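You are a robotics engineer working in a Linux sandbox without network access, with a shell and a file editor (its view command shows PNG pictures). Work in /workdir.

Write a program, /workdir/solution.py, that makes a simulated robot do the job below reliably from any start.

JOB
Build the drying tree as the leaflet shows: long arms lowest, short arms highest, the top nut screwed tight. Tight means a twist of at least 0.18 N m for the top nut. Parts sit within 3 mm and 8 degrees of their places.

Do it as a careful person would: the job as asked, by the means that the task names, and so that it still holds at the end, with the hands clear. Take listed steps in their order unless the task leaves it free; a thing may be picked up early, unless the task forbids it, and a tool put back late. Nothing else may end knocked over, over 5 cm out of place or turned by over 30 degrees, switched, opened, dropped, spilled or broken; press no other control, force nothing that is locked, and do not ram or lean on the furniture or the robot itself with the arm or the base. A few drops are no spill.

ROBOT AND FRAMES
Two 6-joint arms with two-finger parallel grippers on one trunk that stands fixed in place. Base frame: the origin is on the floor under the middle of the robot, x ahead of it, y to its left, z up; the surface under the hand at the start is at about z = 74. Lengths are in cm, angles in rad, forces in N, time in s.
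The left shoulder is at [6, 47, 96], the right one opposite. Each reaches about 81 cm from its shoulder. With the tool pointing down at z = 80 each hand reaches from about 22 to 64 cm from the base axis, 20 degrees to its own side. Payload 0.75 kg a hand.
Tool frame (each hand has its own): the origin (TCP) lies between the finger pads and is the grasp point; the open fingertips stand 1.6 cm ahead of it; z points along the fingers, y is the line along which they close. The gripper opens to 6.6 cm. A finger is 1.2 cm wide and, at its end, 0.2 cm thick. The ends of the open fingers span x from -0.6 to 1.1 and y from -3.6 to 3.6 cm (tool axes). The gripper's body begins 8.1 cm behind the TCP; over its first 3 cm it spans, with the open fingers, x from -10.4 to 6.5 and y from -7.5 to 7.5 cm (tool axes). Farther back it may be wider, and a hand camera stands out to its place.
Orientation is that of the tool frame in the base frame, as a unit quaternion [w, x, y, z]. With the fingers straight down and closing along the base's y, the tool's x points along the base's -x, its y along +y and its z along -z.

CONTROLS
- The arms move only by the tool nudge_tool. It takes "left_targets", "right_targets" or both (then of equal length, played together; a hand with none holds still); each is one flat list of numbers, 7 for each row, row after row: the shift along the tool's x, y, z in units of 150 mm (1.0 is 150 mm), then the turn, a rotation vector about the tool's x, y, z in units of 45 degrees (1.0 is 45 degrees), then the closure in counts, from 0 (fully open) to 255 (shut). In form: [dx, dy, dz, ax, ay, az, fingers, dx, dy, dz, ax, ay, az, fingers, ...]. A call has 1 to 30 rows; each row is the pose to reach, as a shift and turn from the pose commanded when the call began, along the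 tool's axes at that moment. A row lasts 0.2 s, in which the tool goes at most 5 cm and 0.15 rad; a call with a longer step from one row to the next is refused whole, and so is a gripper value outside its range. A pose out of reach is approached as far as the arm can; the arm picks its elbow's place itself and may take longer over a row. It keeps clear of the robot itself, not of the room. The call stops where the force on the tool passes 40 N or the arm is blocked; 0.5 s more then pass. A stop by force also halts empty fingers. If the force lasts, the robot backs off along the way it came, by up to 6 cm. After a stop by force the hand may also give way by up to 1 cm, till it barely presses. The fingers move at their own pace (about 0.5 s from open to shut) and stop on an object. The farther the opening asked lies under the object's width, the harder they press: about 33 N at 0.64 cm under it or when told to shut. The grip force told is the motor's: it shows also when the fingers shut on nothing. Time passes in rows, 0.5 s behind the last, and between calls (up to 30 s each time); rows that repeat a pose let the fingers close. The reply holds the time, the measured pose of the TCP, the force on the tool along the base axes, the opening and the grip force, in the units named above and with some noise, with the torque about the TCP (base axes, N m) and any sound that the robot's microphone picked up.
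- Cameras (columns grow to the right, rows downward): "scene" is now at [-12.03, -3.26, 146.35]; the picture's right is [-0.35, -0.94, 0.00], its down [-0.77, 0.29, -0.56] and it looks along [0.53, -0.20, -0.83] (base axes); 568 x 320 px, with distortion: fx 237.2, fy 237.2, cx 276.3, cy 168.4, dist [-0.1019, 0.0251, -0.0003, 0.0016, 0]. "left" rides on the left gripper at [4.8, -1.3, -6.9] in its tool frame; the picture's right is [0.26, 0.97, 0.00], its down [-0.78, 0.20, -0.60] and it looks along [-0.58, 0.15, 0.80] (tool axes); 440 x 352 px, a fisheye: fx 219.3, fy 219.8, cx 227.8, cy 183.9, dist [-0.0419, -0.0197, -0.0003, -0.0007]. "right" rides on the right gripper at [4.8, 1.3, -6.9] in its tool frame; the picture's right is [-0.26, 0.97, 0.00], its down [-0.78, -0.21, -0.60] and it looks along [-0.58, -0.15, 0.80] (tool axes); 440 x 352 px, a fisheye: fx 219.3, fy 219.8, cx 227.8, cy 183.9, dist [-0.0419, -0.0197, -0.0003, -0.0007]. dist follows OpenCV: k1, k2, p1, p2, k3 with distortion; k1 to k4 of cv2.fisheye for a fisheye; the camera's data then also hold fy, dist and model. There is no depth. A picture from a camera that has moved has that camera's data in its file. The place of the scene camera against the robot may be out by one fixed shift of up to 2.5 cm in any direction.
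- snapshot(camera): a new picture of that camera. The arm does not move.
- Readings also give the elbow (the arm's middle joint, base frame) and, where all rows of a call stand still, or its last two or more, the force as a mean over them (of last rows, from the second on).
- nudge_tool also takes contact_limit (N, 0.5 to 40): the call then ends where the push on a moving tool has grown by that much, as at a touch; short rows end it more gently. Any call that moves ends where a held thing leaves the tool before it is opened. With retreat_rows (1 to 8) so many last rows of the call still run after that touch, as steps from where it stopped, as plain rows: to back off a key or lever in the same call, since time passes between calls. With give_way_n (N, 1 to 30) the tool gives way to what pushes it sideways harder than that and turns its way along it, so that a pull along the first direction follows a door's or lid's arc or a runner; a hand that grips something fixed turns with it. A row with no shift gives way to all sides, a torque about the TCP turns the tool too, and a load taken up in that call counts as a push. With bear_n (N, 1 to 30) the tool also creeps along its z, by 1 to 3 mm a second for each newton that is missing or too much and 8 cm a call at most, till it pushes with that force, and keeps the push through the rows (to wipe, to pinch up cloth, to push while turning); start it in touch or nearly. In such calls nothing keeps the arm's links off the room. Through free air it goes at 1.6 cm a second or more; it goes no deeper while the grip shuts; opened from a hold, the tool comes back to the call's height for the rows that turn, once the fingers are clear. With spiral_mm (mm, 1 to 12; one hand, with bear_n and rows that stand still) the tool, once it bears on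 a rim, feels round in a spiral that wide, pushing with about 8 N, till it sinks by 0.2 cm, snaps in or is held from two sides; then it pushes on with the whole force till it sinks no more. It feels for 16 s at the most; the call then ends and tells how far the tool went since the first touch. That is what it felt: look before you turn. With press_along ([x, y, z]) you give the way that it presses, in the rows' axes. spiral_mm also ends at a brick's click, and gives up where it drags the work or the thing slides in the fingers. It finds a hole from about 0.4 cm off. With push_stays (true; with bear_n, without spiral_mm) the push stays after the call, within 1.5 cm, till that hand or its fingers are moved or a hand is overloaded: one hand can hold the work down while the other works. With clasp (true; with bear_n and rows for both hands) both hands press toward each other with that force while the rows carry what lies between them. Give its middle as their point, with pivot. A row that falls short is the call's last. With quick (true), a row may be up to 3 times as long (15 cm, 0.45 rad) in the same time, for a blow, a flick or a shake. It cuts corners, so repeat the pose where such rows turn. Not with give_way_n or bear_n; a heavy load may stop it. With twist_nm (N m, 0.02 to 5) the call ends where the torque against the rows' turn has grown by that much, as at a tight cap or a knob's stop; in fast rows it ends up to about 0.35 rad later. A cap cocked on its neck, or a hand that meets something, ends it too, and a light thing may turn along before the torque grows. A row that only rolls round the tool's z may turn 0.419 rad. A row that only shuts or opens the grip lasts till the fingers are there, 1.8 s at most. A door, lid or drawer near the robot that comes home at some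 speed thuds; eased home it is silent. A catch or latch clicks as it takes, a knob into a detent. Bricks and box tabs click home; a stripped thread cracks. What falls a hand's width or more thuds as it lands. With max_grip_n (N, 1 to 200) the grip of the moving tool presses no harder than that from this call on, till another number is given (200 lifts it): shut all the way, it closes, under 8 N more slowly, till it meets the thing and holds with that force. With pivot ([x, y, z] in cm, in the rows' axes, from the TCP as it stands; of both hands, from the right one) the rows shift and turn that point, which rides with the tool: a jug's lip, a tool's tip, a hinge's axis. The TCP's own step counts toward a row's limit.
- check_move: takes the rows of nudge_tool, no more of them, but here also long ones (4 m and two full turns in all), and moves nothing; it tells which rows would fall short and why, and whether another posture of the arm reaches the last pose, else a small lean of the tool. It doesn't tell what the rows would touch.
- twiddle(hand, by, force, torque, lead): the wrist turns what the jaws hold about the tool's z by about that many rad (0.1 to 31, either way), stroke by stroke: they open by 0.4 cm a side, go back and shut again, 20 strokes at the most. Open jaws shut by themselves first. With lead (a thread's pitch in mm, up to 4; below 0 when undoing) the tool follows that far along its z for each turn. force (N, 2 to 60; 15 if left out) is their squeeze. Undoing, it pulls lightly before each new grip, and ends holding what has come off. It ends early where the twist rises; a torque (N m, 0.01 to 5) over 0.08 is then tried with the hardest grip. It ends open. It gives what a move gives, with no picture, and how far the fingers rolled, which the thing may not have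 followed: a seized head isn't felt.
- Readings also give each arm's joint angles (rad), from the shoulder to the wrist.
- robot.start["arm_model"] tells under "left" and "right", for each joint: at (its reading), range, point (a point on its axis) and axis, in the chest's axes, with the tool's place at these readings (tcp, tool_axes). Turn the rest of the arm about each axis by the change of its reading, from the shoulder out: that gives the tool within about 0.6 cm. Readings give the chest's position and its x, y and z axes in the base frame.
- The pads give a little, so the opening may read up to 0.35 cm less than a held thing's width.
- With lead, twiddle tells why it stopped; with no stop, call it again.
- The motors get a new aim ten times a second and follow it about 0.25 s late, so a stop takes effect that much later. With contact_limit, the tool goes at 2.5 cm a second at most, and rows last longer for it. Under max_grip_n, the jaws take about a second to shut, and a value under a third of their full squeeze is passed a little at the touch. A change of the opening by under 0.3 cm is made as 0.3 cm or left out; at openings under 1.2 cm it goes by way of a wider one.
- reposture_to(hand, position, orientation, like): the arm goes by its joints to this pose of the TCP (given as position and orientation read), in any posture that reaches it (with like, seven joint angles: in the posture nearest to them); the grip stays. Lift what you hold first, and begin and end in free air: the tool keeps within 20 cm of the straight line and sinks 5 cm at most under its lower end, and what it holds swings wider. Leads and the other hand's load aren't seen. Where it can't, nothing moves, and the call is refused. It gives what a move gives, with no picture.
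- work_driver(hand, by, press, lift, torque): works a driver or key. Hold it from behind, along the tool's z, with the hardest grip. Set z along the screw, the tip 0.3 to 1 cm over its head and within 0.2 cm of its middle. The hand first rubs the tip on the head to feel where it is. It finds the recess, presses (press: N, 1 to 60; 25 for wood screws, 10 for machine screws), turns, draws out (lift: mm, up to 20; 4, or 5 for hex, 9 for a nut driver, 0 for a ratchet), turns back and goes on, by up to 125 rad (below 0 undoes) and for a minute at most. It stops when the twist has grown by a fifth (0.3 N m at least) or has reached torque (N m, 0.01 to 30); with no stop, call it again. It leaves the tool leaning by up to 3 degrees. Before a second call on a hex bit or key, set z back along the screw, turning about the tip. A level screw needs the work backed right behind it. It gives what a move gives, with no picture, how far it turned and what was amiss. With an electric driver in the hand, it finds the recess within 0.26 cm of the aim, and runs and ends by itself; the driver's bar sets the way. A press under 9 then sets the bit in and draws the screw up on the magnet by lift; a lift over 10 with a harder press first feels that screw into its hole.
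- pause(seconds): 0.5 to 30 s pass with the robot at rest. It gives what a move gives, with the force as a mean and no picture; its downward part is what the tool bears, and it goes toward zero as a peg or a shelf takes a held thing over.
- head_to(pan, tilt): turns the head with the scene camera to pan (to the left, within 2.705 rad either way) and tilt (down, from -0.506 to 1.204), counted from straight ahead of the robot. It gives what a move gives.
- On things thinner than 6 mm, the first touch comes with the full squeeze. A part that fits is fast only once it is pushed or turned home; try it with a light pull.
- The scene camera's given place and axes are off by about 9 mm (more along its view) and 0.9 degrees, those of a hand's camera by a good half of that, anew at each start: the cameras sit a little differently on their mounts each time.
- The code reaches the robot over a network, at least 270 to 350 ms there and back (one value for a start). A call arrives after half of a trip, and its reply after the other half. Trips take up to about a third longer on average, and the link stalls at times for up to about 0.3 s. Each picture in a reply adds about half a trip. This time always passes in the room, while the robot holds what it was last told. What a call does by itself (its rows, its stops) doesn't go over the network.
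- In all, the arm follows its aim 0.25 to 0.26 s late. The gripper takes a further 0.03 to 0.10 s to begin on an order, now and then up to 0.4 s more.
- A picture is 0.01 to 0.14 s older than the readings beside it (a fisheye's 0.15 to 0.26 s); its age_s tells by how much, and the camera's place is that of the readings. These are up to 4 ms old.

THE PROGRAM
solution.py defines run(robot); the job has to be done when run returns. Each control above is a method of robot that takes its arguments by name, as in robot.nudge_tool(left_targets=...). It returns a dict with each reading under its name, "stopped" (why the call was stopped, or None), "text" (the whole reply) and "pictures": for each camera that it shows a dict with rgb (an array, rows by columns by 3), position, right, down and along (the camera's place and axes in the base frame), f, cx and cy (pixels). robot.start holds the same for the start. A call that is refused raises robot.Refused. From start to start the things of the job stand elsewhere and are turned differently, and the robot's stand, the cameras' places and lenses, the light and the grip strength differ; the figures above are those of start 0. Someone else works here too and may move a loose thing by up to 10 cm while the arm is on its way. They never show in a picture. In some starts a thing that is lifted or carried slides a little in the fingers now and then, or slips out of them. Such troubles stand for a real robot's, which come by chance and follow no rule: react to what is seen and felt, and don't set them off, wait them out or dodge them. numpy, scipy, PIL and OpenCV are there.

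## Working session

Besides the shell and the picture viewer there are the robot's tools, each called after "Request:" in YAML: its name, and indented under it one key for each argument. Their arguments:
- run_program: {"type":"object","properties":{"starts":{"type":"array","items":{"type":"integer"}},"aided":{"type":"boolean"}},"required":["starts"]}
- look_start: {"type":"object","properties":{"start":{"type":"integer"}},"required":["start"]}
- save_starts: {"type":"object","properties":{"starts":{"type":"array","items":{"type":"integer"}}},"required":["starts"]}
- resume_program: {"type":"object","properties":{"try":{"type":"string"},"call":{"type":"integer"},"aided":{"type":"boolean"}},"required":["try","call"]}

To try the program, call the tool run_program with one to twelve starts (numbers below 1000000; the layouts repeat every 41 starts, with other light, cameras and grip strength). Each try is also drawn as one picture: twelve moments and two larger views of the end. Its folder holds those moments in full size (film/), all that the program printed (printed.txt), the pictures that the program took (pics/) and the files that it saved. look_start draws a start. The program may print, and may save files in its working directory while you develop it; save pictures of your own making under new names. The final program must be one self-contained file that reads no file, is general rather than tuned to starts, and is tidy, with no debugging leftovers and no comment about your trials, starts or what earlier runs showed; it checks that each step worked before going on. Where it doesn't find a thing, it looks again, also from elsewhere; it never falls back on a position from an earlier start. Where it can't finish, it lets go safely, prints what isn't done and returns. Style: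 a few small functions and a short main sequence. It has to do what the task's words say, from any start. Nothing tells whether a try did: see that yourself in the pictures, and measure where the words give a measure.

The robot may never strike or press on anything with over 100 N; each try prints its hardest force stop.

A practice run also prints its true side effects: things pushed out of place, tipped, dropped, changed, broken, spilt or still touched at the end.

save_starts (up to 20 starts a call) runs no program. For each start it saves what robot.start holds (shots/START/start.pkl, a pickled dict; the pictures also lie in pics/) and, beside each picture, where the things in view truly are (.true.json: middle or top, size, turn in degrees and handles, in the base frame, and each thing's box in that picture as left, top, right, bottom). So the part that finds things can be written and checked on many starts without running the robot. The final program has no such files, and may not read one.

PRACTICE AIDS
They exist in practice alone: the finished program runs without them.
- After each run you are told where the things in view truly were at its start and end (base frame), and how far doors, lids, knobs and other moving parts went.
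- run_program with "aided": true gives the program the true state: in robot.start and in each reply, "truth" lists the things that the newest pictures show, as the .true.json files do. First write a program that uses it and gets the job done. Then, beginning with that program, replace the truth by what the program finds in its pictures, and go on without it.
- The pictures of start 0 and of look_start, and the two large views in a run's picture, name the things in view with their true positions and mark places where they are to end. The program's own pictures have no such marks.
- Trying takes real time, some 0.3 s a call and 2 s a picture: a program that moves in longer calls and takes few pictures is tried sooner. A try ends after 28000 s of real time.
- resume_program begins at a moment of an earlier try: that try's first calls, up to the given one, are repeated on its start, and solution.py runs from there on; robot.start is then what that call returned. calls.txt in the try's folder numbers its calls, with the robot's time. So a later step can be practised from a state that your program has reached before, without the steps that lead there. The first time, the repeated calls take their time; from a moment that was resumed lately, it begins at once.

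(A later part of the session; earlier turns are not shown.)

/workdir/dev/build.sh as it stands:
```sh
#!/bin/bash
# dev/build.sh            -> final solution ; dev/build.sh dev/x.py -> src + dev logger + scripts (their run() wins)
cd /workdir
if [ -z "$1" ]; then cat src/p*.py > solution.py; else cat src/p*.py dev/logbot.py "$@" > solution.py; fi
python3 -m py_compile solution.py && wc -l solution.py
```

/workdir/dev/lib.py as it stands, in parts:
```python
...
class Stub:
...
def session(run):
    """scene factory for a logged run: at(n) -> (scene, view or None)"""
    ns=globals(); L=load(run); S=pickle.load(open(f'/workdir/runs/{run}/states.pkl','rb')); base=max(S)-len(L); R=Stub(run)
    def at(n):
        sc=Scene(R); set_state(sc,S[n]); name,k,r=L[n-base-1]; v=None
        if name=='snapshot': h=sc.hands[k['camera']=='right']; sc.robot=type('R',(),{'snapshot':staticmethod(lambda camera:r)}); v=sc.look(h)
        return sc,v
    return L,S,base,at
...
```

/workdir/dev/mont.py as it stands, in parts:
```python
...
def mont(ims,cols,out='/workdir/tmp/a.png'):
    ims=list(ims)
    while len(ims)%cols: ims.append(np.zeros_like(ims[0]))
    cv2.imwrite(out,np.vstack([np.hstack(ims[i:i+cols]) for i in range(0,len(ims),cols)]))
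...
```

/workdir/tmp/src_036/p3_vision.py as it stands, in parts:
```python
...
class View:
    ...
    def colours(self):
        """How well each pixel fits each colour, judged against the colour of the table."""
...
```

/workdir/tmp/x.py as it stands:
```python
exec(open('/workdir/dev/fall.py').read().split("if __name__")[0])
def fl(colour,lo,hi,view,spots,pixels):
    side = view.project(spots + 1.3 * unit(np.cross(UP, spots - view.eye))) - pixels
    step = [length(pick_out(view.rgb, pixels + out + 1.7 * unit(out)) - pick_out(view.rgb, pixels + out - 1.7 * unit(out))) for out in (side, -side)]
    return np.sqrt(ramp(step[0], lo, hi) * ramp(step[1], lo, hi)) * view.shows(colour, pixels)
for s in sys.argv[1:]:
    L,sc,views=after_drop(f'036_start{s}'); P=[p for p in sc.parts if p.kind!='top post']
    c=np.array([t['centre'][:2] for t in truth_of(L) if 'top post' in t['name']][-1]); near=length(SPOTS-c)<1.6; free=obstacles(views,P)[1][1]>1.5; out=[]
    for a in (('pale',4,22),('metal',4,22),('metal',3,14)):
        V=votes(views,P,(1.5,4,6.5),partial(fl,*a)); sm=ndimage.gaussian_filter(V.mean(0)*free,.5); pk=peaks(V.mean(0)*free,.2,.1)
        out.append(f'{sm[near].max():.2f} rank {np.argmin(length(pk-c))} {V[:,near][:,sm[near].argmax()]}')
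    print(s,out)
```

```bash
cd /workdir && dev/build.sh dev/trace.py dev/job.py && cp -r src tmp/src_037 && free -m
```

```text
2279 solution.py
               total        used        free      shared  buff/cache   available
Mem:            3984         389        3370          13         464        3595
Swap:              0           0           0
```

Request:
run_program:
  starts: [19,20,21,26,27,28,37,40]
  aided: true

```text
start 19: the program ran to its end; ended at 3404 s after 1614 calls; force stops 0; side effects: none; picture: runs/037_start19/film.png
truly, at the start (base frame, cm): drying tree foot middle [50.3, -12.5, 76.9], turned 65.0 degrees; drip dish middle [51.8, 17.0, 74.8], turned -179.0 degrees; post middle [52.9, -30.4, 80.1], turned -75.0 degrees; hub middle [32.5, -3.9, 75.0], turned 83.0 degrees; long arm middle [32.9, 4.1, 76.5], turned 0.0 degrees; long arm middle [28.9, -35.3, 76.5], turned 0.0 degrees; long arm middle [32.9, 7.7, 76.5], turned 0.0 degrees; long arm middle [28.9, -38.9, 76.5], turned 0.0 degrees; post middle [54.0, -38.1, 80.1], turned -120.0 degrees; hub middle [45.0, -33.3, 75.0], turned -10.0 degrees; medium arm middle [31.4, 11.3, 76.5], turned 0.0 degrees; medium arm middle [27.4, -42.5, 76.5], turned 0.0 degrees; medium arm middle [31.4, 14.9, 76.5], turned 0.0 degrees; medium arm middle [31.2, -27.9, 74.6], turned 5.0 degrees; threaded top post middle [59.2, -43.5, 79.5], turned -85.0 degrees; hub middle [58.1, -56.8, 75.0], turned 174.0 degrees
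truly, at the end (base frame, cm): drying tree foot middle [33.6, -9.8, 76.9], turned 75.0 degrees; drip dish middle [33.6, -9.7, 76.0], turned 79.0 degrees; post middle [33.6, -9.8, 92.6], turned -59.0 degrees; hub middle [33.6, -9.8, 104.5], turned -149.0 degrees; long arm middle [39.2, -19.1, 86.3], turned -59.0 degrees; long arm middle [24.4, -15.4, 86.3], turned -149.0 degrees; long arm middle [28.0, -0.6, 86.3], turned 121.0 degrees; long arm middle [42.9, -4.2, 86.2], turned 31.0 degrees; post middle [33.6, -9.8, 83.1], turned -104.0 degrees; hub middle [33.6, -9.8, 95.0], turned 77.0 degrees; medium arm middle [24.5, -7.7, 95.8], turned 167.0 degrees; medium arm middle [31.4, -18.9, 95.8], turned -103.0 degrees; medium arm middle [35.8, -0.8, 95.8], turned 77.0 degrees; medium arm middle [42.7, -12.0, 95.8], turned -13.0 degrees; threaded top post middle [33.6, -9.8, 101.4], turned 166.0 degrees; hub middle [33.6, -9.8, 85.5], turned 31.0 degrees
too many troubles, the last: no hand can get at the short arm
19 parts, tight False {'troubles': 6, 'pecks': 79}
[1614] end; real 4543 s, cpu 281 s, 319 MB

start 20: the program ran to its end; ended at 4630 s after 2173 calls; force stops 0; side effects: none; picture: runs/037_start20/film.png
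truly, at the start (base frame, cm): drying tree foot middle [50.4, -7.7, 76.9], turned -109.0 degrees; drip dish middle [56.4, 13.0, 74.8], turned -109.0 degrees; post middle [54.3, -24.9, 80.1], turned -111.0 degrees; hub middle [33.9, -11.8, 75.0], turned -79.0 degrees; long arm middle [28.1, -1.6, 74.6], turned -17.0 degrees; long arm middle [36.9, -28.0, 76.5], turned 3.0 degrees; long arm middle [36.5, 20.6, 76.5], turned 0.0 degrees; long arm middle [37.0, -31.6, 76.5], turned 3.0 degrees; post middle [60.7, -32.4, 80.1], turned -120.0 degrees; hub middle [74.0, -43.5, 75.0], turned 81.0 degrees; medium arm middle [35.0, 24.2, 76.5], turned 0.0 degrees; medium arm middle [58.1, -53.2, 74.6], turned -20.0 degrees; medium arm middle [35.0, 27.8, 76.5], turned 0.0 degrees; medium arm middle [35.9, -38.9, 76.5], turned 3.0 degrees; threaded top post middle [51.3, -39.6, 79.5], turned -53.0 degrees; hub middle [41.4, -58.0, 75.0], turned -52.0 degrees
truly, at the end (base frame, cm): drying tree foot middle [30.9, -7.8, 76.9], turned -100.0 degrees; drip dish middle [31.0, -8.0, 76.0], turned -100.0 degrees; post middle [30.9, -7.8, 83.1], turned 170.0 degrees; hub middle [30.9, -7.8, 95.0], turned 81.0 degrees; long arm middle [37.3, -16.6, 86.3], turned -54.0 degrees; long arm middle [22.2, -14.2, 86.3], turned -144.0 degrees; long arm middle [24.5, 0.9, 86.3], turned 126.0 degrees; long arm middle [39.7, -1.5, 86.3], turned 36.0 degrees; post middle [30.9, -7.8, 92.6], turned -53.0 degrees; hub middle [30.9, -7.8, 104.5], turned -142.0 degrees; medium arm middle [40.1, -9.4, 95.8], turned -9.0 degrees; medium arm middle [29.4, -17.0, 95.8], turned -99.0 degrees; medium arm middle [32.4, 1.3, 95.8], turned 81.0 degrees; medium arm middle [21.7, -6.3, 95.8], turned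 171.0 degrees; threaded top post middle [30.9, -7.8, 101.5], turned 84.0 degrees; hub middle [30.9, -7.8, 85.5], turned -144.0 degrees
21 parts, tight True {'pecks': 219, 'troubles': 1}
[2173] end; real 6718 s, cpu 324 s, 335 MB

start 21: the program ran to its end; ended at 3327 s after 1564 calls; force stops 0; side effects: none; picture: runs/037_start21/film.png
truly, at the start (base frame, cm): drying tree foot middle [47.3, -11.0, 76.9], turned -94.0 degrees; drip dish middle [57.6, 9.6, 74.8], turned -47.0 degrees; post middle [49.3, -38.1, 80.1], turned -72.0 degrees; hub middle [52.3, -30.2, 75.0], turned -38.0 degrees; long arm middle [36.5, 12.0, 76.5], turned 0.0 degrees; long arm middle [35.6, -29.0, 76.5], turned 12.0 degrees; long arm middle [36.5, 15.6, 76.5], turned 0.0 degrees; long arm middle [36.3, -32.6, 76.5], turned 12.0 degrees; post middle [60.8, -27.0, 80.1], turned -87.0 degrees; hub middle [61.8, -5.2, 75.0], turned -92.0 degrees; medium arm middle [55.9, 31.9, 74.6], turned 169.0 degrees; medium arm middle [29.9, -19.4, 74.6], turned -17.0 degrees; medium arm middle [35.0, 22.8, 76.5], turned 0.0 degrees; medium arm middle [50.9, -56.6, 74.6], turned -170.0 degrees; threaded top post middle [61.8, -45.3, 79.5], turned -96.0 degrees; hub middle [48.1, -46.4, 75.0], turned -6.0 degrees
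truly, at the end (base frame, cm): drying tree foot middle [31.0, -7.7, 76.9], turned -97.0 degrees; drip dish middle [31.0, -7.6, 76.0], turned -84.0 degrees; post middle [31.0, -7.7, 92.6], turned 37.0 degrees; hub middle [31.0, -7.7, 95.0], turned 80.0 degrees; long arm middle [24.6, 1.1, 86.3], turned 126.0 degrees; long arm middle [37.4, -16.4, 86.3], turned -54.0 degrees; long arm middle [22.3, -14.0, 86.3], turned -144.0 degrees; long arm middle [39.7, -1.3, 86.3], turned 36.0 degrees; hub middle [31.0, -7.7, 85.5], turned -144.0 degrees; medium arm middle [40.2, -9.3, 95.8], turned -10.0 degrees; medium arm middle [29.5, -16.8, 95.8], turned -100.0 degrees; medium arm middle [32.7, 1.5, 95.8], turned 80.0 degrees; medium arm middle [21.9, -6.1, 95.8], turned 170.0 degrees; threaded top post middle [31.0, -7.7, 101.5], turned 174.0 degrees; hub middle [31.0, -7.7, 104.5], turned -143.0 degrees; short arm middle [26.3, -1.4, 105.4], turned 127.0 degrees
21 parts, tight True {'troubles': 2, 'pecks': 29}
[1564] end; real 4665 s, cpu 262 s, 321 MB

start 26: the program ran to its end; ended at 3205 s after 1436 calls; force stops 0; side effects: none; picture: runs/037_start26/film.png
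truly, at the start (base frame, cm): drying tree foot middle [47.3, 11.8, 76.9], turned -102.0 degrees; drip dish middle [58.5, 31.0, 74.8], turned 179.0 degrees; post middle [55.1, -6.5, 80.1], turned -63.0 degrees; hub middle [65.4, -23.7, 75.0], turned 1.0 degrees; long arm middle [38.6, 29.6, 76.5], turned 14.0 degrees; long arm middle [37.5, -17.5, 76.5], turned -10.0 degrees; long arm middle [37.8, 33.1, 76.5], turned 14.0 degrees; long arm middle [36.9, -21.0, 76.5], turned -10.0 degrees; post middle [63.4, -7.9, 80.1], turned -56.0 degrees; hub middle [30.7, -45.5, 75.0], turned 80.0 degrees; medium arm middle [32.8, 15.7, 74.6], turned -91.0 degrees; medium arm middle [34.8, -24.3, 76.5], turned -10.0 degrees; medium arm middle [34.6, 39.7, 76.5], turned 14.0 degrees; medium arm middle [34.1, -27.8, 76.5], turned -10.0 degrees; threaded top post middle [51.5, -15.1, 79.5], turned -122.0 degrees; hub middle [28.5, 2.4, 75.0], turned -104.0 degrees
truly, at the end (base frame, cm): drying tree foot middle [30.1, 8.2, 76.9], turned -118.0 degrees; drip dish middle [30.1, 8.3, 76.0], turned 62.0 degrees; post middle [30.1, 8.2, 83.1], turned -118.0 degrees; hub middle [30.2, 8.2, 95.0], turned 62.0 degrees; long arm middle [40.5, 11.3, 86.3], turned 17.0 degrees; long arm middle [27.0, 18.5, 86.3], turned 107.0 degrees; long arm middle [19.8, 5.0, 86.3], turned -163.0 degrees; long arm middle [33.3, -2.1, 86.3], turned -73.0 degrees; post middle [30.2, 8.2, 92.6], turned -163.0 degrees; hub middle [30.1, 8.2, 85.5], turned 17.0 degrees; medium arm middle [22.0, 12.6, 95.8], turned 152.0 degrees; medium arm middle [25.8, 0.0, 95.8], turned -118.0 degrees; medium arm middle [34.6, 16.3, 95.8], turned 62.0 degrees; medium arm middle [38.4, 3.7, 95.8], turned -28.0 degrees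; hub middle [54.8, 48.8, 75.0], turned 167.0 degrees; short arm middle [41.8, 46.5, 74.6], turned 74.0 degrees
too many troubles, the last: no top post has been found
14 parts, tight False {'pecks': 16, 'troubles': 6}
[1436] end; real 4047 s, cpu 516 s, 372 MB

start 27: the program ran to its end; ended at 2823 s after 1323 calls; force stops 0; side effects: none; picture: runs/037_start27/film.png
truly, at the start (base frame, cm): drying tree foot middle [53.9, -11.2, 76.9], turned -90.0 degrees; drip dish middle [57.0, 21.0, 74.8], turned -112.0 degrees; post middle [65.2, -13.7, 80.1], turned -116.0 degrees; hub middle [59.9, 3.0, 75.0], turned 3.0 degrees; long arm middle [35.1, 18.8, 76.5], turned 0.0 degrees; long arm middle [35.2, -27.8, 76.5], turned 4.0 degrees; long arm middle [31.8, 9.4, 74.6], turned 23.0 degrees; long arm middle [35.5, -31.4, 76.5], turned 4.0 degrees; post middle [49.9, -24.4, 80.1], turned -77.0 degrees; hub middle [39.2, -7.2, 75.0], turned -86.0 degrees; medium arm middle [36.9, 6.5, 74.6], turned 26.0 degrees; medium arm middle [34.2, -35.1, 76.5], turned 4.0 degrees; medium arm middle [42.9, 42.0, 74.6], turned 146.0 degrees; medium arm middle [34.4, -38.7, 76.5], turned 4.0 degrees; threaded top post middle [62.2, -37.3, 79.5], turned -106.0 degrees; hub middle [51.0, -35.1, 75.0], turned 155.0 degrees
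truly, at the end (base frame, cm): drying tree foot middle [31.5, -7.8, 76.9], turned -93.0 degrees; drip dish middle [31.6, -7.8, 76.0], turned -86.0 degrees; post middle [31.5, -7.8, 92.6], turned -138.0 degrees; hub middle [59.9, 3.0, 75.0], turned 3.0 degrees; long arm middle [23.6, -15.1, 86.3], turned -138.0 degrees; long arm middle [24.3, 0.2, 86.3], turned 132.0 degrees; long arm middle [39.5, -0.5, 86.3], turned 42.0 degrees; long arm middle [38.8, -15.7, 86.3], turned -48.0 degrees; post middle [31.5, -7.8, 83.1], turned 87.0 degrees; hub middle [31.6, -7.8, 95.0], turned -3.0 degrees; medium arm middle [31.1, -17.1, 95.8], turned -93.0 degrees; medium arm middle [22.3, -7.3, 95.8], turned 177.0 degrees; medium arm middle [32.0, 1.5, 95.8], turned 87.0 degrees; medium arm middle [40.9, -8.2, 95.8], turned -3.0 degrees; threaded top post middle [31.6, -7.8, 101.4], turned -93.0 degrees; hub middle [31.5, -7.8, 85.5], turned -138.0 degrees
too many troubles, the last: no hand can get at the hub
15 parts, tight False {'pecks': 15, 'troubles': 6}
[1323] end; real 3228 s, cpu 255 s, 313 MB

start 28: the program ran to its end; ended at 3145 s after 1499 calls; force stops 0; side effects: none; picture: runs/037_start28/film.png
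truly, at the start (base frame, cm): drying tree foot middle [39.6, 4.3, 76.9], turned 178.0 degrees; drip dish middle [57.6, 37.6, 74.8], turned -10.0 degrees; post middle [51.8, -3.8, 80.1], turned -76.0 degrees; hub middle [62.2, -41.1, 75.0], turned -148.0 degrees; long arm middle [59.7, 16.7, 74.6], turned -83.0 degrees; long arm middle [33.9, -10.0, 74.6], turned -12.0 degrees; long arm middle [35.9, 28.6, 76.5], turned -5.0 degrees; long arm middle [33.2, -22.4, 76.5], turned 1.0 degrees; post middle [62.0, -14.0, 80.1], turned -125.0 degrees; hub middle [49.2, -22.5, 75.0], turned -63.0 degrees; medium arm middle [45.3, 16.2, 74.6], turned 165.0 degrees; medium arm middle [31.7, -26.0, 76.5], turned 1.0 degrees; medium arm middle [35.0, 35.9, 76.5], turned -5.0 degrees; medium arm middle [31.8, -29.6, 76.5], turned 1.0 degrees; threaded top post middle [54.5, -14.4, 79.5], turned -70.0 degrees; hub middle [42.4, -38.3, 75.0], turned 152.0 degrees
truly, at the end (base frame, cm): drying tree foot middle [31.9, 7.8, 76.9], turned -173.0 degrees; drip dish middle [31.9, 7.9, 76.0], turned -157.0 degrees; post middle [31.9, 7.8, 83.1], turned -84.0 degrees; hub middle [31.9, 7.8, 95.0], turned 5.0 degrees; long arm middle [38.9, 16.1, 86.3], turned 50.0 degrees; long arm middle [40.2, 0.9, 86.3], turned -40.0 degrees; long arm middle [23.6, 14.7, 86.3], turned 140.0 degrees; long arm middle [25.0, -0.5, 86.3], turned -130.0 degrees; post middle [31.9, 7.8, 92.6], turned -38.0 degrees; hub middle [31.9, 7.8, 85.5], turned 50.0 degrees; medium arm middle [41.2, 8.6, 95.8], turned 5.0 degrees; medium arm middle [32.8, -1.5, 95.8], turned -85.0 degrees; medium arm middle [31.1, 17.1, 95.8], turned 95.0 degrees; medium arm middle [22.7, 7.0, 95.8], turned -175.0 degrees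; threaded top post middle [31.9, 7.8, 101.5], turned 9.0 degrees; hub middle [31.9, 7.8, 104.5], turned 52.0 degrees
21 parts, tight True {'pecks': 39}
[1499] end; real 4567 s, cpu 249 s, 320 MB

start 37: the program ran to its end; ended at 3259 s after 1499 calls; force stops 0; side effects: none; picture: runs/037_start37/film.png
truly, at the start (base frame, cm): drying tree foot middle [43.2, -6.5, 76.9], turned 6.0 degrees; drip dish middle [51.3, 22.0, 74.8], turned 169.0 degrees; post middle [47.5, -19.8, 80.1], turned -60.0 degrees; hub middle [41.3, -45.6, 75.0], turned 112.0 degrees; long arm middle [31.9, 20.3, 76.5], turned 12.0 degrees; long arm middle [40.9, -28.9, 75.1], turned 85.0 degrees; long arm middle [41.9, 8.5, 74.6], turned 4.0 degrees; long arm middle [29.7, -23.1, 74.6], turned 161.0 degrees; post middle [46.9, -37.0, 80.1], turned -79.0 degrees; hub middle [70.0, -42.4, 75.0], turned -26.0 degrees; medium arm middle [44.8, 45.1, 74.6], turned -129.0 degrees; medium arm middle [29.4, -34.3, 76.5], turned 3.0 degrees; medium arm middle [28.2, 30.6, 76.5], turned 12.0 degrees; medium arm middle [29.6, -37.9, 76.5], turned 3.0 degrees; threaded top post middle [59.3, -29.3, 79.5], turned -59.0 degrees; hub middle [58.0, -40.2, 75.0], turned -158.0 degrees
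truly, at the end (base frame, cm): drying tree foot middle [30.8, -8.0, 76.9], turned -2.0 degrees; drip dish middle [30.8, -7.9, 76.0], turned 19.0 degrees; post middle [30.8, -8.0, 83.1], turned -4.0 degrees; hub middle [30.8, -8.0, 85.5], turned -48.0 degrees; long arm middle [22.7, -15.1, 86.3], turned -138.0 degrees; long arm middle [38.0, -16.0, 86.3], turned -48.0 degrees; long arm middle [23.6, 0.1, 86.3], turned 132.0 degrees; long arm middle [38.9, -0.8, 86.3], turned 42.0 degrees; post middle [30.8, -8.0, 92.6], turned 43.0 degrees; hub middle [30.8, -8.0, 104.5], turned 43.0 degrees; medium arm middle [40.1, -8.5, 95.8], turned -4.0 degrees; medium arm middle [21.5, -7.4, 95.8], turned 176.0 degrees; medium arm middle [31.4, 1.3, 95.8], turned 86.0 degrees; medium arm middle [30.2, -17.3, 95.8], turned -94.0 degrees; threaded top post middle [30.8, -8.0, 101.5], turned 0.0 degrees; hub middle [30.8, -8.0, 95.0], turned -94.0 degrees
21 parts, tight True {'pecks': 31, 'troubles': 4}
[1499] end; real 4735 s, cpu 235 s, 320 MB

start 40: the program ran to its end; ended at 2794 s after 1369 calls; force stops 0; side effects: none; picture: runs/037_start40/film.png
truly, at the start (base frame, cm): drying tree foot middle [42.0, -8.5, 76.9], turned 88.0 degrees; drip dish middle [59.8, 20.3, 74.8], turned 175.0 degrees; post middle [60.9, -14.1, 80.1], turned -124.0 degrees; hub middle [63.0, -4.2, 75.0], turned 110.0 degrees; long arm middle [31.4, 12.3, 75.1], turned -101.0 degrees; long arm middle [37.6, -26.1, 76.5], turned -8.0 degrees; long arm middle [43.8, 17.8, 74.6], turned -92.0 degrees; long arm middle [37.1, -29.7, 76.5], turned -8.0 degrees; post middle [53.0, -31.1, 80.1], turned -89.0 degrees; hub middle [58.5, -39.1, 75.0], turned -13.0 degrees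; medium arm middle [57.3, 38.7, 74.6], turned -157.0 degrees; medium arm middle [35.1, -33.0, 76.5], turned -8.0 degrees; medium arm middle [35.0, 27.8, 76.5], turned 0.0 degrees; medium arm middle [34.6, -36.6, 76.5], turned -8.0 degrees; threaded top post middle [50.9, -26.6, 79.5], turned -67.0 degrees; hub middle [48.0, -41.1, 75.0], turned -174.0 degrees
truly, at the end (base frame, cm): drying tree foot middle [30.8, -7.7, 76.9], turned 88.0 degrees; drip dish middle [30.7, -7.6, 76.0], turned 81.0 degrees; post middle [30.8, -7.7, 92.6], turned -137.0 degrees; hub middle [30.8, -7.7, 104.5], turned 133.0 degrees; long arm middle [23.5, 0.3, 86.3], turned 132.0 degrees; long arm middle [38.0, -15.7, 86.3], turned -48.0 degrees; long arm middle [22.8, -15.0, 86.3], turned -138.0 degrees; long arm middle [38.8, -0.5, 86.3], turned 42.0 degrees; post middle [30.8, -7.7, 83.1], turned 176.0 degrees; hub middle [30.8, -7.7, 85.5], turned -138.0 degrees; medium arm middle [30.2, -17.0, 95.8], turned -94.0 degrees; medium arm middle [21.5, -7.1, 95.8], turned 176.0 degrees; medium arm middle [31.3, 1.6, 95.8], turned 86.0 degrees; medium arm middle [40.1, -8.3, 95.8], turned -4.0 degrees; threaded top post middle [30.8, -7.7, 101.5], turned -90.0 degrees; hub middle [30.8, -7.7, 95.0], turned 176.0 degrees
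21 parts, tight True {'pecks': 39}
[1369] end; real 4276 s, cpu 194 s, 317 MB
```

```bash
cd /workdir; for s in 19 20 21 26 27 28 37 40; do echo == $s; grep -E "TROUBLE|GIVING|surveyed|looked again|SLID|thread False" runs/037_start$s/trace.txt | cut -c1-190; done
```

```text
== 19
[90|206s|69c] surveyed, missing {}
[119|295s|84c] TROUBLE Lost: the foot is not where it was seen  <build place_foot drag take_from_table take examine find_near>
[152|383s|88c]   looked again, missing {}
[1099|2288s|188c]       hold SLID share 0.59/1 pad [ 0.32  0.26 -0.  ] turn [ 0.  -7.8 -0.1] w 1.08
[1253|2601s|212c]       hold SLID share 0.51/1 pad [0.77 0.   0.03] turn [-0.  -6.  -0.1] w 1.08
[1257|2620s|217c]       hold SLID share 0.63/1 pad [-0.74  0.02  0.07] turn [-0.1  3.4  0.1] w 1.08
[1284|2672s|221c]       hold SLID share 0.50/3 pad [0.89 0.02 0.11] turn [ 0.  -2.   0.2] w 1.08
[1322|2752s|224c] TROUBLE Lost: the short arm has not stayed on the tree  <build add_part put_on push_home>
[1353|2831s|233c]   looked again, missing {}
[1353|2831s|233c] TROUBLE NoWay: no hand can get at the short arm  <build add_part fetch lift>
[1418|2977s|245c]   looked again, missing {}
[1418|2977s|246c] TROUBLE NoWay: no hand can get at the short arm  <build add_part fetch lift>
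[1482|3115s|257c]   looked again, missing {}
[1482|3115s|257c] TROUBLE NoWay: no hand can get at the short arm  <build add_part fetch lift>
[1548|3260s|269c]   looked again, missing {}
[1548|3260s|269c] TROUBLE NoWay: no hand can get at the short arm  <build add_part fetch lift>
[1614|3404s|280c]   looked again, missing {}
[1614|3404s|281c] GIVING UP at no hand can get at the short arm
== 20
[90|197s|64c] surveyed, missing {}
[355|764s|97c]     thread False pecks 32 38,16,51 28,15,48 37,2,46 18,15,46 43,-3,45 44,24,48 18,8,46 37,-8,45 23,18,45 29,-6,46 54,18,46 -5,-15,47 7,-27,45 17,24,50 -10,-23,51 18,-3,48 5,4,
[452|962s|98c]     thread False pecks 32 23,23,49 10,12,50 18,9,50 6,4,51 5,-4,50 12,12,49 1,-3,52 32,-1,50 13,23,49 12,2,49 49,27,48 -11,-12,48 -2,-9,43 18,28,46 -19,-23,50 26,9,43 -1,4,49 
[584|1243s|111c]     thread False pecks 32 26,-11,44 23,-11,45 26,-10,44 -2,-4,48 -13,-3,46 2,2,50 -20,-10,45 30,-21,51 5,6,47 2,-29,43 23,-8,48 -13,-4,43 21,-39,46 12,8,48 -10,-32,44 26,-23
[670|1421s|112c]     thread False pecks 32 18,-9,44 14,-5,45 30,-6,46 14,-5,52 25,-25,45 14,-2,50 -11,-6,47 27,-19,50 -3,12,50 -17,-23,45 20,4,53 -11,4,47 18,-29,48 11,11,52 -14,-20,46 38,-1
[1259|2603s|183c]       hold SLID share 0.58/1 pad [ 0.96 -0.01  0.07] turn [ 0.   3.6 -0. ] w 1.08
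[1401|2909s|213c]       hold SLID share 0.52/1 pad [-1.46 -0.01  0.2 ] turn [0.  0.9 0.1] w 1.08
[1406|2917s|217c]       hold SLID share 0.62/3 pad [-1.53  0.02 -0.03] turn [-0.   1.2 -0.2] w 1.08
[1428|2969s|217c]     thread False pecks 14 6,9,106 18,19,104 16,21,100 -19,27,91 -14,11,86 36,28,83 -13,13,78 17,15,84 4,28,73 -13,4,70 52,18,103 12,17,95 39,4,97 57,32,98
[1434|2978s|217c]       hold SLID share 0.75/1 pad [-1.5   0.01  0.12] turn [-0.   0.8  0. ] w 1.08
[1454|3022s|219c]     thread False pecks 14 42,20,95 23,5,94 28,4,96 23,16,94 23,-1,94 35,20,92 17,17,89 42,20,93 27,27,89 15,8,88 46,33,96 6,14,88 16,6,91 35,42,92
[1479|3074s|226c] TROUBLE NoWay: the medium arm cannot be taken as it lies now  <build add_part fetch lift take_from_table take before>
[1544|3219s|238c]   looked again, missing {}
== 21
[89|194s|53c] surveyed, missing {}
[218|485s|84c] TROUBLE Lost: the dish is not where it was seen  <build add_part fetch lift take_from_table take examine find_near>
[248|564s|88c]   looked again, missing {}
[563|1192s|131c] TROUBLE Dropped: the long arm has slipped from the left hand  <build add_part fetch hand_over travel follow play>
[592|1271s|136c]   looked again, missing {}
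[937|1943s|176c]       hold SLID share 0.75/1 pad [ 0.39 -0.17 -0.01] turn [-0.   0.   0.3] w 1.11
== 26
[92|204s|59c] surveyed, missing {}
[844|1719s|186c]       hold SLID share 0.48/1 pad [ 1.58  0.   -0.03] turn [-0.  -0.4  0.1] w 1.09
[865|1758s|188c]       hold SLID share 0.59/1 pad [-0.38 -0.04  0.08] turn [ 0.2 -0.6  0.2] w 1.09
[962|1963s|206c]       hold SLID share 0.66/1 pad [-0.34  0.38 -0.01] turn [-0.  -3.9  0.1] w 1.09
[1028|2104s|214c]       hold SLID share 0.47/1 pad [-0.01 -0.33  0.09] turn [ 0.  12.7  0. ] w 1.11
[1050|2146s|219c] TROUBLE Lost: the top post has not stayed on the tree  <build add_part put_on push_home>
[1087|2242s|249c]   looked again, missing {}
[1087|2242s|250c] TROUBLE NoWay: no hand can get at the top post  <build add_part fetch lift>
[1148|2403s|297c]   looked again, missing {'top post': 1}
[1155|2447s|304c] TROUBLE Trouble: no top post has been found  <build add_part fetch>
[1218|2602s|350c]   looked again, missing {'top post': 1}
[1225|2644s|357c] TROUBLE Trouble: no top post has been found  <build add_part fetch>
[1290|2794s|403c]   looked again, missing {'top post': 1}
[1296|2835s|408c] TROUBLE Trouble: no top post has been found  <build add_part fetch>
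[1362|2985s|454c]   looked again, missing {'top post': 1}
[1368|3025s|462c] TROUBLE Trouble: no top post has been found  <build add_part fetch>
[1430|3164s|510c]   looked again, missing {'top post': 1}
[1436|3204s|516c] GIVING UP at no top post has been found
== 27
[91|210s|60c] surveyed, missing {}
[721|1515s|149c]       hold SLID share 0.64/1 pad [ 0.84 -0.01  0.01] turn [-0.  -1.7  0.1] w 1.08
[726|1523s|150c]       hold SLID share 0.67/3 pad [-0.79 -0.02  0.05] turn [-0.  -0.5  0.2] w 1.08
[948|1974s|177c] TROUBLE NoWay: no hand can get at the hub  <build add_part fetch lift>
[1016|2129s|189c]   looked again, missing {}
[1016|2129s|190c] TROUBLE NoWay: no hand can get at the hub  <build add_part fetch lift>
[1076|2261s|201c]   looked again, missing {}
[1076|2261s|202c] TROUBLE NoWay: no hand can get at the hub  <build add_part fetch lift>
[1137|2402s|213c]   looked again, missing {}
[1137|2402s|214c] TROUBLE NoWay: no hand can get at the hub  <build add_part fetch lift>
[1197|2536s|227c]   looked again, missing {}
[1197|2536s|228c] TROUBLE NoWay: no hand can get at the hub  <build add_part fetch lift>
[1260|2681s|241c]   looked again, missing {}
[1260|2681s|242c] TROUBLE NoWay: no hand can get at the hub  <build add_part fetch lift>
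[1323|2823s|254c]   looked again, missing {}
[1323|2823s|255c] GIVING UP at no hand can get at the hub
== 28
[90|194s|61c] surveyed, missing {}
[270|594s|100c]     thread False pecks 14 5,4,-1 2,7,-1 9,-2,1 -8,14,0 -1,-9,-0 18,13,6 -20,1,5 14,-13,5 -3,20,3 1,-21,5 31,17,12 -15,8,8 9,-10,5 2,35,9
[462|977s|131c]       hold SLID share 0.82/1 pad [ 0.54 -0.18  0.02] turn [ 0.  -1.2 -0.1] w 1.1
== 37
[90|207s|58c] surveyed, missing {}
[319|702s|85c]       hold SLID share 0.67/1 pad [ 0.05  0.16 -0.  ] turn [-0.  -4.7 -0.1] w 1.09
[635|1360s|125c] TROUBLE Lost: the hub is not where it was seen  <build add_part fetch lift take_from_table take examine find_near>
[651|1403s|130c]   looked again, missing {}
[785|1670s|143c] TROUBLE Dropped: the medium arm has slipped from the left hand  <build add_part put_on line_up travel follow play>
[800|1709s|146c]   looked again, missing {}
[964|2036s|168c] TROUBLE Dropped: the hub has slipped from the right hand  <build add_part fetch lift glide shift play>
[985|2088s|173c]   looked again, missing {}
[1042|2203s|179c] TROUBLE Dropped: the short arm has slipped from the right hand  <build add_part fetch lift glide shift play>
[1059|2246s|181c]   looked again, missing {}
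[1244|2629s|214c]       hold SLID share 0.63/1 pad [ 0.74 -0.01 -0.15] turn [ 0.  -3.9  0. ] w 1.09
== 40
[89|187s|50c] surveyed, missing {}
[771|1517s|139c]       hold SLID share 0.43/3 pad [-0.08  0.03 -0.37] turn [ 0.1 -1.6 -0.2] w 1.09
```

```bash
cd /workdir && cat dev/tr.sh dev/see.py dev/logbot.py dev/dry.py
```

```text
#!/bin/bash
awk -F'[][|]' -v a=$2 -v b=$3 '$2>=a && $2<=b' /workdir/runs/$1/trace.txt | sed -E 's/\|[0-9]+s\|[0-9]+c\] +/] /; s/  +/ /g' | cut -c1-${4:-170}
"""see.py RUN:n,n ... -> tmp/a.png"""
exec(open('/workdir/dev/lib.py').read())
import os
ims=[]; box=eval(os.environ.get('BOX','(130,90,330,290)')); s=int(os.environ.get('S',2))
for arg in sys.argv[1:]:
    run,ns=arg.split(':'); L,S,base,at=session(run)
    ns=snaps(L,base,*map(int,ns.split('-'))) if '-' in ns else map(int,ns.split(','))
    for n in ns:
        sc,v=at(n); h=v.hand
        ims.append(shot(v,[p for p in sc.parts if p is not h.held and length(p.middle-v.eye)<30],[p for p in sc.parts if p is not h.held],h.held and Part(h.held.kind,h.hold),box,s,n))
mont(ims,int(os.environ.get('C',4)))


# ---- dev only
import pickle, time, traceback, sys
np.set_printoptions(suppress=True, linewidth=200, precision=2)
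class LogRobot:
    def __init__(s, r, start=None, base=0): s.r = r; s.start = start or r.start; s.Refused = r.Refused; s.log = []; s.base = base; s.states = {}; s.views = []
    def __getattr__(s, name):
        def f(**k):
            r = getattr(s.r, name)(**k); s.log.append((name, k, {**r, 'pictures': {c: {**p, 'rgb': None} for c, p in r.get('pictures', {}).items()}})); return r
        return f
    @property
    def clock(s): return next((l[2]['clock'] for l in s.log[::-1] if 'clock' in l[2]), 0)
    @property
    def n(s): return s.base + len(s.log)
    def save(s):
        pickle.dump(s.log, open('log.pkl', 'wb')); pickle.dump(s.start, open('start.pkl', 'wb')); pickle.dump(s.states, open('states.pkl', 'wb'))
HAND_KEYS = ('offset', 'lead', 'closure', 'mount', 'white', 'vivid', 'read', 'width', 'hold', 'force', 'grip')
def state_of(scene):
    scene = getattr(scene.robot, '__dict__', {}).get('scene', scene)
    ix = lambda p: None if p is None else scene.parts.index(p)
    return dict(hands=[{**{k: getattr(h, k) for k in HAND_KEYS}, 'grip': h.grip and (h.grip.hold, h.grip.width, h.grip.fits), 'held': ix(h.held)} for h in scene.hands], parts=[(p.kind, p.T.copy()) for p in scene.parts],
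                tree=[ix(p) for p in scene.tree], things=scene.things, planned=[(p.kind, p.T) for p in scene.planned[len(scene.tree):]])
def mark(scene, label=''):
    scene.robot.states[scene.robot.n] = state_of(scene)
    if label: print(f'[{scene.robot.n}] {label}')
def set_state(scene, st):
    scene.parts = [Part(k, T) for k, T in st['parts']]; scene.tree = [scene.parts[i] for i in st['tree']]; scene.things = st['things']
    scene.planned = scene.tree + [Part(*p) for p in st.get('planned', [])]
    for h, d in zip(scene.hands, st['hands']):
        for k in HAND_KEYS: setattr(h, k, d.get(k))
        h.vivid = h.vivid or 1; h.grip = h.grip and Grip(*h.grip); h.held = None if d['held'] is None else scene.parts[d['held']]
def restored(robot, run, n):
    folder = f'/workdir/runs/{run}/'
    scene = Scene(LogRobot(robot, pickle.load(open(folder + 'start.pkl', 'rb')), n)); set_state(scene, pickle.load(open(folder + 'states.pkl', 'rb'))[n]); return scene
_look = Scene.look
def _logged_look(s, h):
    v = _look(s, h); mark(s); v.n = s.robot.n; return v
Scene.look = _logged_look
def guarded(scene, fn):
    t = time.time(); scene.robot.scene = scene
    try: fn(scene)
    except Exception: traceback.print_exc(limit=-4, file=sys.stdout)
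    import resource
    mark(scene, f'end; real {time.time() - t:.0f} s, cpu {time.process_time():.0f} s, {resource.getrusage(0).ru_maxrss >> 10} MB'); scene.robot.save()
exec(open('/workdir/dev/lib.py').read())
import traceback
from scipy.spatial.transform import Rotation as Rot
exec(open('/workdir/dev/trace.py').read())
class Fake:
    class Refused(Exception): pass
    def __init__(s,run):
        s.start=Stub(run).start; s.r=dict(s.start); s.n=0; s.clock=0; s.T={}; s.floor={'left':0,'right':0}; s.states={}
        for h in ('left','right'):
            w,*v=unit(np.array(s.start[h+'_orientation'],float)); s.T[h]=pose(s.start[h+'_position'],unit(np.array(v))*2*np.arctan2(length(v),w))
    def nudge_tool(s,**k):
        s.n+=1
        for h in ('left','right'):
            if h+'_targets' in k:
                R=np.reshape(k[h+'_targets'],(-1,7)); assert len(R)<=30,len(R); s.clock+=len(R)*.2+1; P=[np.eye(4)]+[unscrew(r[:6]*np.repeat([15,np.pi/4],3)) for r in R]
                for a,b in zip(P,P[1:]):
                    g=gap(a,b)
                    if length(g[:3])>5 or length(g[3:])>(.419 if length(g[:3])<.01 else .15): raise s.Refused(str(g))
                hand=s.scene.hands[h=='right']; q=joints_for(h,tool_at(h,hand.read+hand.lead)@P[-1]); d=q-hand.read; q=hand.read+d-d.clip(-FRICTION,FRICTION)
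                s.T[h]=tool_at(h,q); s.r[h+'_position']=s.T[h][:3,3]; s.r[h+'_orientation']=np.roll(Rot.from_matrix(s.T[h][:3,:3]).as_quat(),1); s.r[h+'_grip_width']=max(s.floor[h],6.6*(1-R[-1,6]/255))
        s.r['stopped']=None; return dict(s.r)
    def snapshot(s,camera):
        s.n+=1; s.clock+=.6; h=s.scene.hands[camera=='right']; T=tool_at(camera,h.read)@h.stated_mount
        return {'pictures':{camera:{**s.start['pictures'][camera],'position':T[:3,3],'right':T[:3,0],'down':T[:3,1],'along':T[:3,2]}}}
find_near=lambda *a:None; check_hold=lambda *a:True; fit=lambda *a:None; support=lambda *a:(100,100); mark=lambda *a:None
look_again=measure_stem=lambda *a:None
def height_left(scene,part,*a): return 0,1
_stroke=stroke
def stroke(hand): _stroke(hand); return False
def tighten(hand): return True
def slide(hand,goal): hand.glide(goal,hand.hold)
def thread(hand,mouth): hand.glide(mouth,hand.hold); hand.robot.clock+=15; return True
traced('take',lambda s,h,p,g,l:s.robot.floor.__setitem__(h.side,g.width-.1))
_follow=Hand.follow
def follow(h,path,**k):
    sp=Space(h.robot.scene,h); q0=h.q; c=[sp.clearance(q) for q in np.linspace(q0,path[-1],25)]
    if min(c[1:])<min(0.0,c[0]-.1): print('   !! clearance',np.round(c[0],2),np.round(min(c),2),np.round(c[-1],2),traceback.extract_stack()[-3].name)
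    _follow(h,path,**k)
Hand.follow=follow
_route=Space.route
def why(sp,q):
    balls=sp.hand.balls(q,sp.width); load=layer(0.1,carry(tool_at(sp.hand.side,q),sp.load)); B=np.r_[balls[:-3],load]; g=sp.gaps(B); k=g.argmin()
    outer,own=np.r_[balls[:-14],load],np.r_[balls[-9:],BASES]; it=(cdist(outer[:,:3],own[:,:3])-own[:,3]-outer[:,3:]).min()
    return f'q {q} tool {tool_at(sp.hand.side,q)[:3,3]} gap {g[k]:.2f} ball {k}/{len(balls)} {B[k]} bulk {(sp.bulk.distance(B[:,:3])-B[:,3]).min():.2f} other {(cdist(B[:,:3],sp.other[:,:3])-sp.other[:,3]-B[:,3:]).min():.2f} self {it:.2f}'
def route(sp,goal,margin):
    try: return _route(sp,goal,margin)
    except NoWay:
        for q in (sp.hand.q,goal): print('      ',why(sp,q),'out',len(sp.way_out(q,margin,True)))
        pickle.dump((state_of(sp.scene),sp.hand.side,goal,margin),open(f'/workdir/tmp/fail_{RUN}.pkl','wb'))
        if STOP: sys.exit()
        raise
Space.route=route
import os; STOP=os.environ.get('STOP')
def scene_of(run):
    P,H,V,things=pickle.load(open(f'/workdir/tmp/det_{run}.pkl','rb')); sc=Scene(Fake(run)); sc.robot.scene=sc; sc.parts=[Part(*p) for p in P]; sc.things=things
    for h,d in zip(sc.hands,H): h.offset,h.mount,h.white,h.vivid=d
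    return sc
def dry(run):
    global RUN; RUN=run; sc=scene_of(run); print('=====',run)
    try:
        while not sc.tight: build(sc)
        withdraw(sc); _say(sc,'DONE')
    except Exception: traceback.print_exc(limit=-4,file=sys.stdout); _say(sc,'FAILED')
    return sc
if __name__=='__main__':
    for run in sys.argv[1:]: dry(run)
```

```bash
cd /workdir && dev/tr.sh 037_start19 1225 1355; echo; dev/tr.sh 037_start26 1010 1090
```

```text
[1226] taken pad off [-0. 0.05 0. ] turn [ 0. -0. 0.] w 1.08
[1228] hold share 0.74/1 pad [ 0.07 -0.03 0. ] turn [ 0. -0.3 0.1] w 1.08
[1232] hold share 0.74/1 pad [0.03 0.05 0. ] turn [-0. -0.1 -0.1] w 1.08
[1232] take short arm@46,-5,112(up 0.9) left tilt 57 w1.2 - at [8.8 0. 0.9]
[1237] near short arm [-0.45 0.06 0.3 ] [0.5 0.2 0.4] share 0.65/1
[1241] near short arm [-0.04 0.07 -0.45] [ 0.4 -0.5 -0.1] share 0.71/3
[1244] near short arm [ 0.01 -0.03 0.01] [ 0.2 -0. -0.2] share 0.66/4
[1247] taken pad off [-0.07 0. -0.13] turn [ 0. -2.5 0. ] w 1.11
[1252] handover True
[1253] hold SLID share 0.51/1 pad [0.77 0. 0.03] turn [-0. -6. -0.1] w 1.08
[1257] hold SLID share 0.63/1 pad [-0.74 0.02 0.07] turn [-0.1 3.4 0.1] w 1.08
[1257] take short arm@51,-3,101 right tilt 18 w1.2 fit at [0.5 0. 0.9]
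[1260] near short arm [-0.16 0.02 0.13] [-1.4 1.5 0.6] share 0.65/1
[1264] near short arm [ 0.22 -0.07 -0.27] [-0.6 1.5 -0.2] share 0.74/3
[1268] near short arm [ 0.01 -0. -0.03] [ 0.1 0.2 -0. ] share 0.71/4
[1272] taken pad off [ 0. 0. -0.14] turn [ 0. -0.6 0. ] w 1.11
[1277] handover True
[1280] hold share 0.47/1 pad [-0.07 -0.02 0.03] turn [0.1 0.1 0.1] w 1.08
[1284] hold SLID share 0.50/3 pad [0.89 0.02 0.11] turn [ 0. -2. 0.2] w 1.08
[1285] lined up right tilt 21 room 0.74
[1285] base moved [-0.08 -0. -0.13] [ 1.3 0.6 -1.1] tilt [-0.8 0.1] share 0.78/3
[1313] thread True pecks 11 21,6,-12 >16,2,-21 25,2,-19 39,3,-17 11,9,-15 31,-15,-18 38,10,-17 10,-9,-18 49,-15,-21 23,29,-17 21,-29,-18 41,18,-93 >59,21,-136
[1314] slid [ 0.28 0.29 -0.06] [ 0.4 -0. -0.2] F [4.1 6.68 3.16]
[1318] height left 0.00 share 0.00 views 1
[1322] height left 0.00 share 0.02 views 3
[1322] TROUBLE Lost: the short arm has not stayed on the tree <build add_part put_on push_home>
[1353] tree moved [ 0.21 -0.2 -0.32] [ 0.2 -0.3 1.3] share 0.62/5
[1353] looked again, missing {}
[1353] 20 short arm
[1353] TROUBLE NoWay: no hand can get at the short arm <build add_part fetch lift>

[1013] near top post [-0.03 -0.07 0.23] [0.3 0.1 1. ] share 0.76/3
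[1016] near top post [ 0.01 -0. 0. ] [0. 0. 0.] share 0.75/4
[1019] taken pad off [-0. -0. 0.13] turn [ 0. -2.8 -0. ] w 1.11
[1028] hold SLID share 0.47/1 pad [-0.01 -0.33 0.09] turn [ 0. 12.7 0. ] w 1.11
[1033] hold share 0.46/3 pad [ 0. -0.01 0.04] turn [-0. -0.1 -0. ] w 1.11
[1035] lined up right tilt 35 room -0.08
[1035] base moved [0.37 0.35 0.22] [ 1.2 -0.6 0.1] tilt [ 0.1 -0.7] share 0.64/3
[1039] thread True pecks 1 -4,14,-78 >-15,24,-166
[1042] slid [-0.64 -1.12 0.94] [-1.4 1.5 0.1] F [ 2.7 6.4 10.9]
[1046] height left -0.15 share 0.13 views 1
[1050] height left 0.09 share 0.11 views 3
[1050] TROUBLE Lost: the top post has not stayed on the tree <build add_part put_on push_home>
[1087] tree moved [-0.34 0.38 -0.44] [-0.1 0.3 -0. ] share 0.64/5
[1087] looked again, missing {}
[1087] 15 top post
[1087] TROUBLE NoWay: no hand can get at the top post <build add_part fetch lift>
```

```bash
cd /workdir && python3 dev/see.py 037_start19:1268,1280,1282,1284 037_start26:1016,1028,1031,1033 037_start20:1401,1404,1406,1434
```

```text
(no output)
```

View /workdir/tmp/a.png

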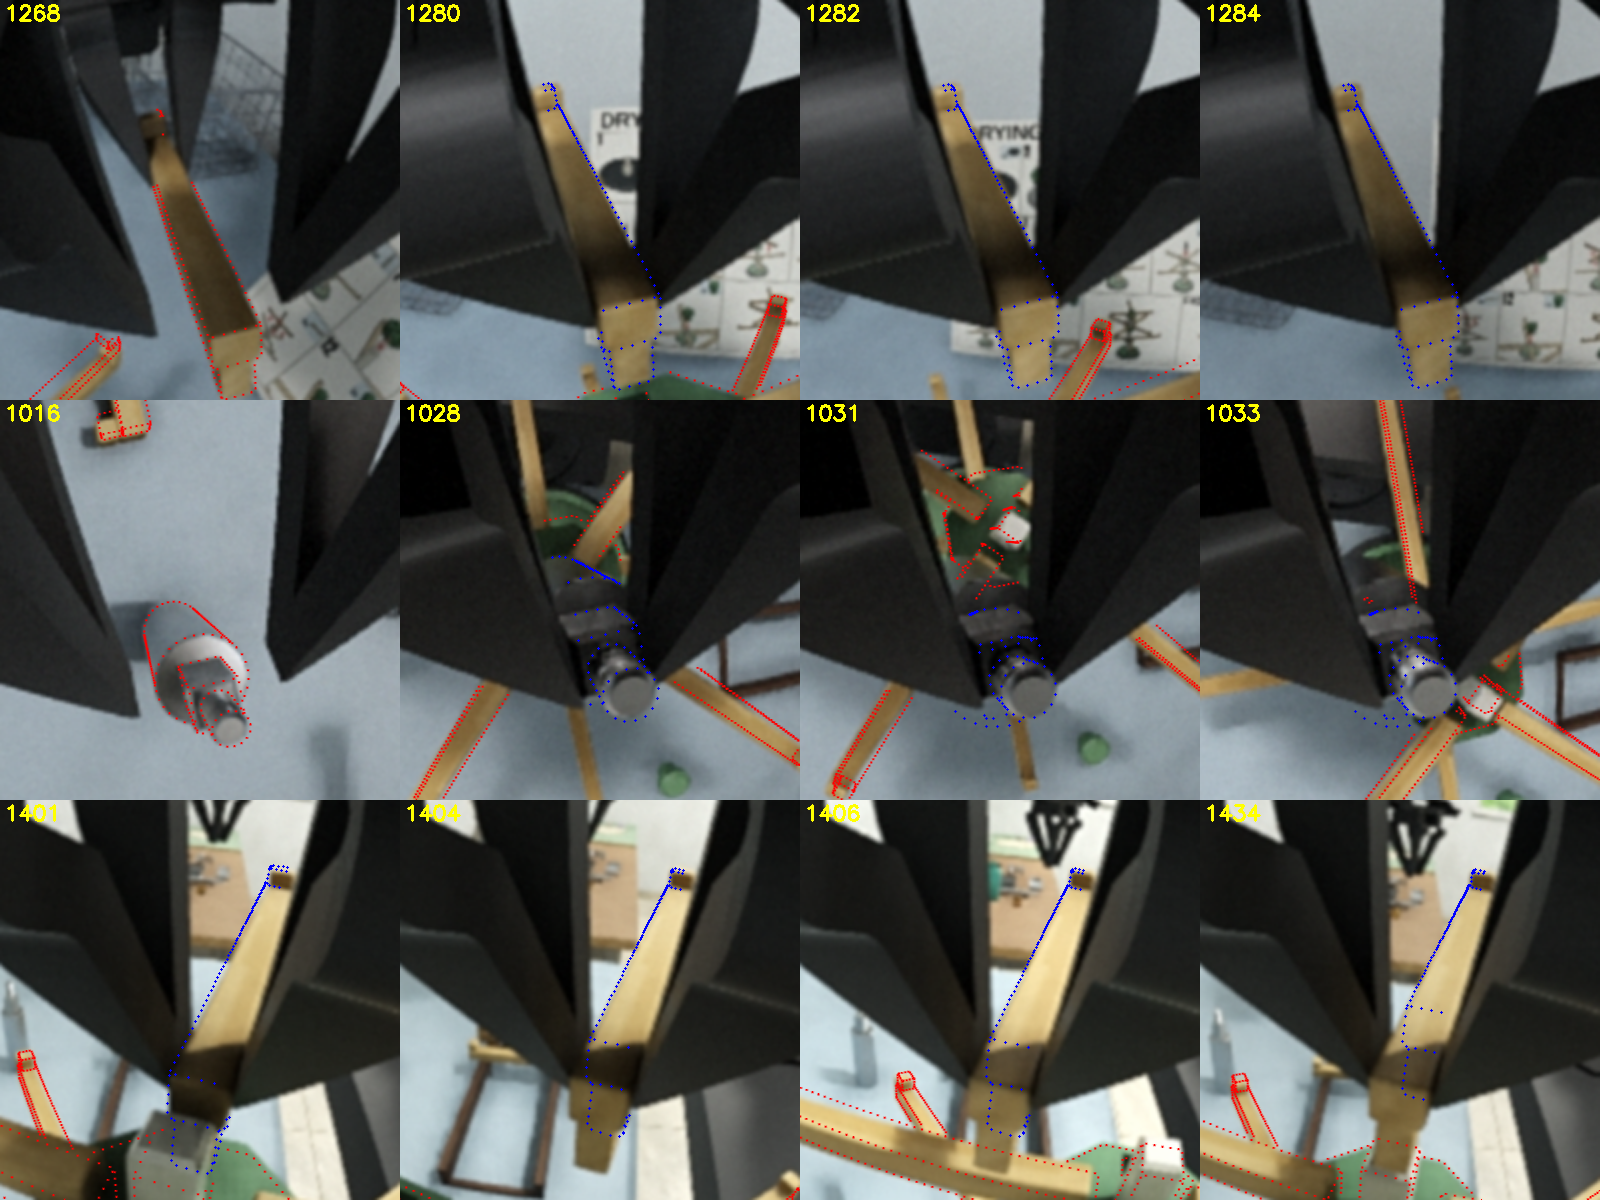

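```bash
cd /workdir && cat > dev/cm.py <<'EOF'
exec(open('/workdir/dev/lib.py').read())
import os
ims=[]; box=eval(os.environ.get('BOX','(130,110,330,310)'))
for arg in sys.argv[1:]:
    run,ns=arg.split(':'); L,S,base,at=session(run)
    for n in map(int,ns.split(',')):
        sc,v=at(n); h=v.hand; c=os.environ.get('COL') or h.held.shape.colour
        f=lambda im:cv2.resize(np.ascontiguousarray(im[box[1]:box[3],box[0]:box[2]][::-1,::-1]),None,fx=2,fy=2,interpolation=cv2.INTER_CUBIC)
        ims+=[f(np.uint8(255*(v.rgb[...,::-1]/255).clip(0,1)**.55)),f(np.dstack([v.colours[c]]*3))]; print(n,h.white,h.vivid)
mont(ims,4)
EOF
python3 dev/cm.py 037_start19:1280,1284 037_start26:1028,1033 037_start20:1401,1404
```

```text
1280 [120.35 134.78 143.13] 1.0077697
1284 [120.35 134.78 143.13] 1.0077697
1028 [144.96 154.78 159.23] 0.9541242
1033 [144.96 154.78 159.23] 0.9541242
1401 [177.35 193.72 196.14] 0.83498114
1404 [177.35 193.72 196.14] 0.83498114
```

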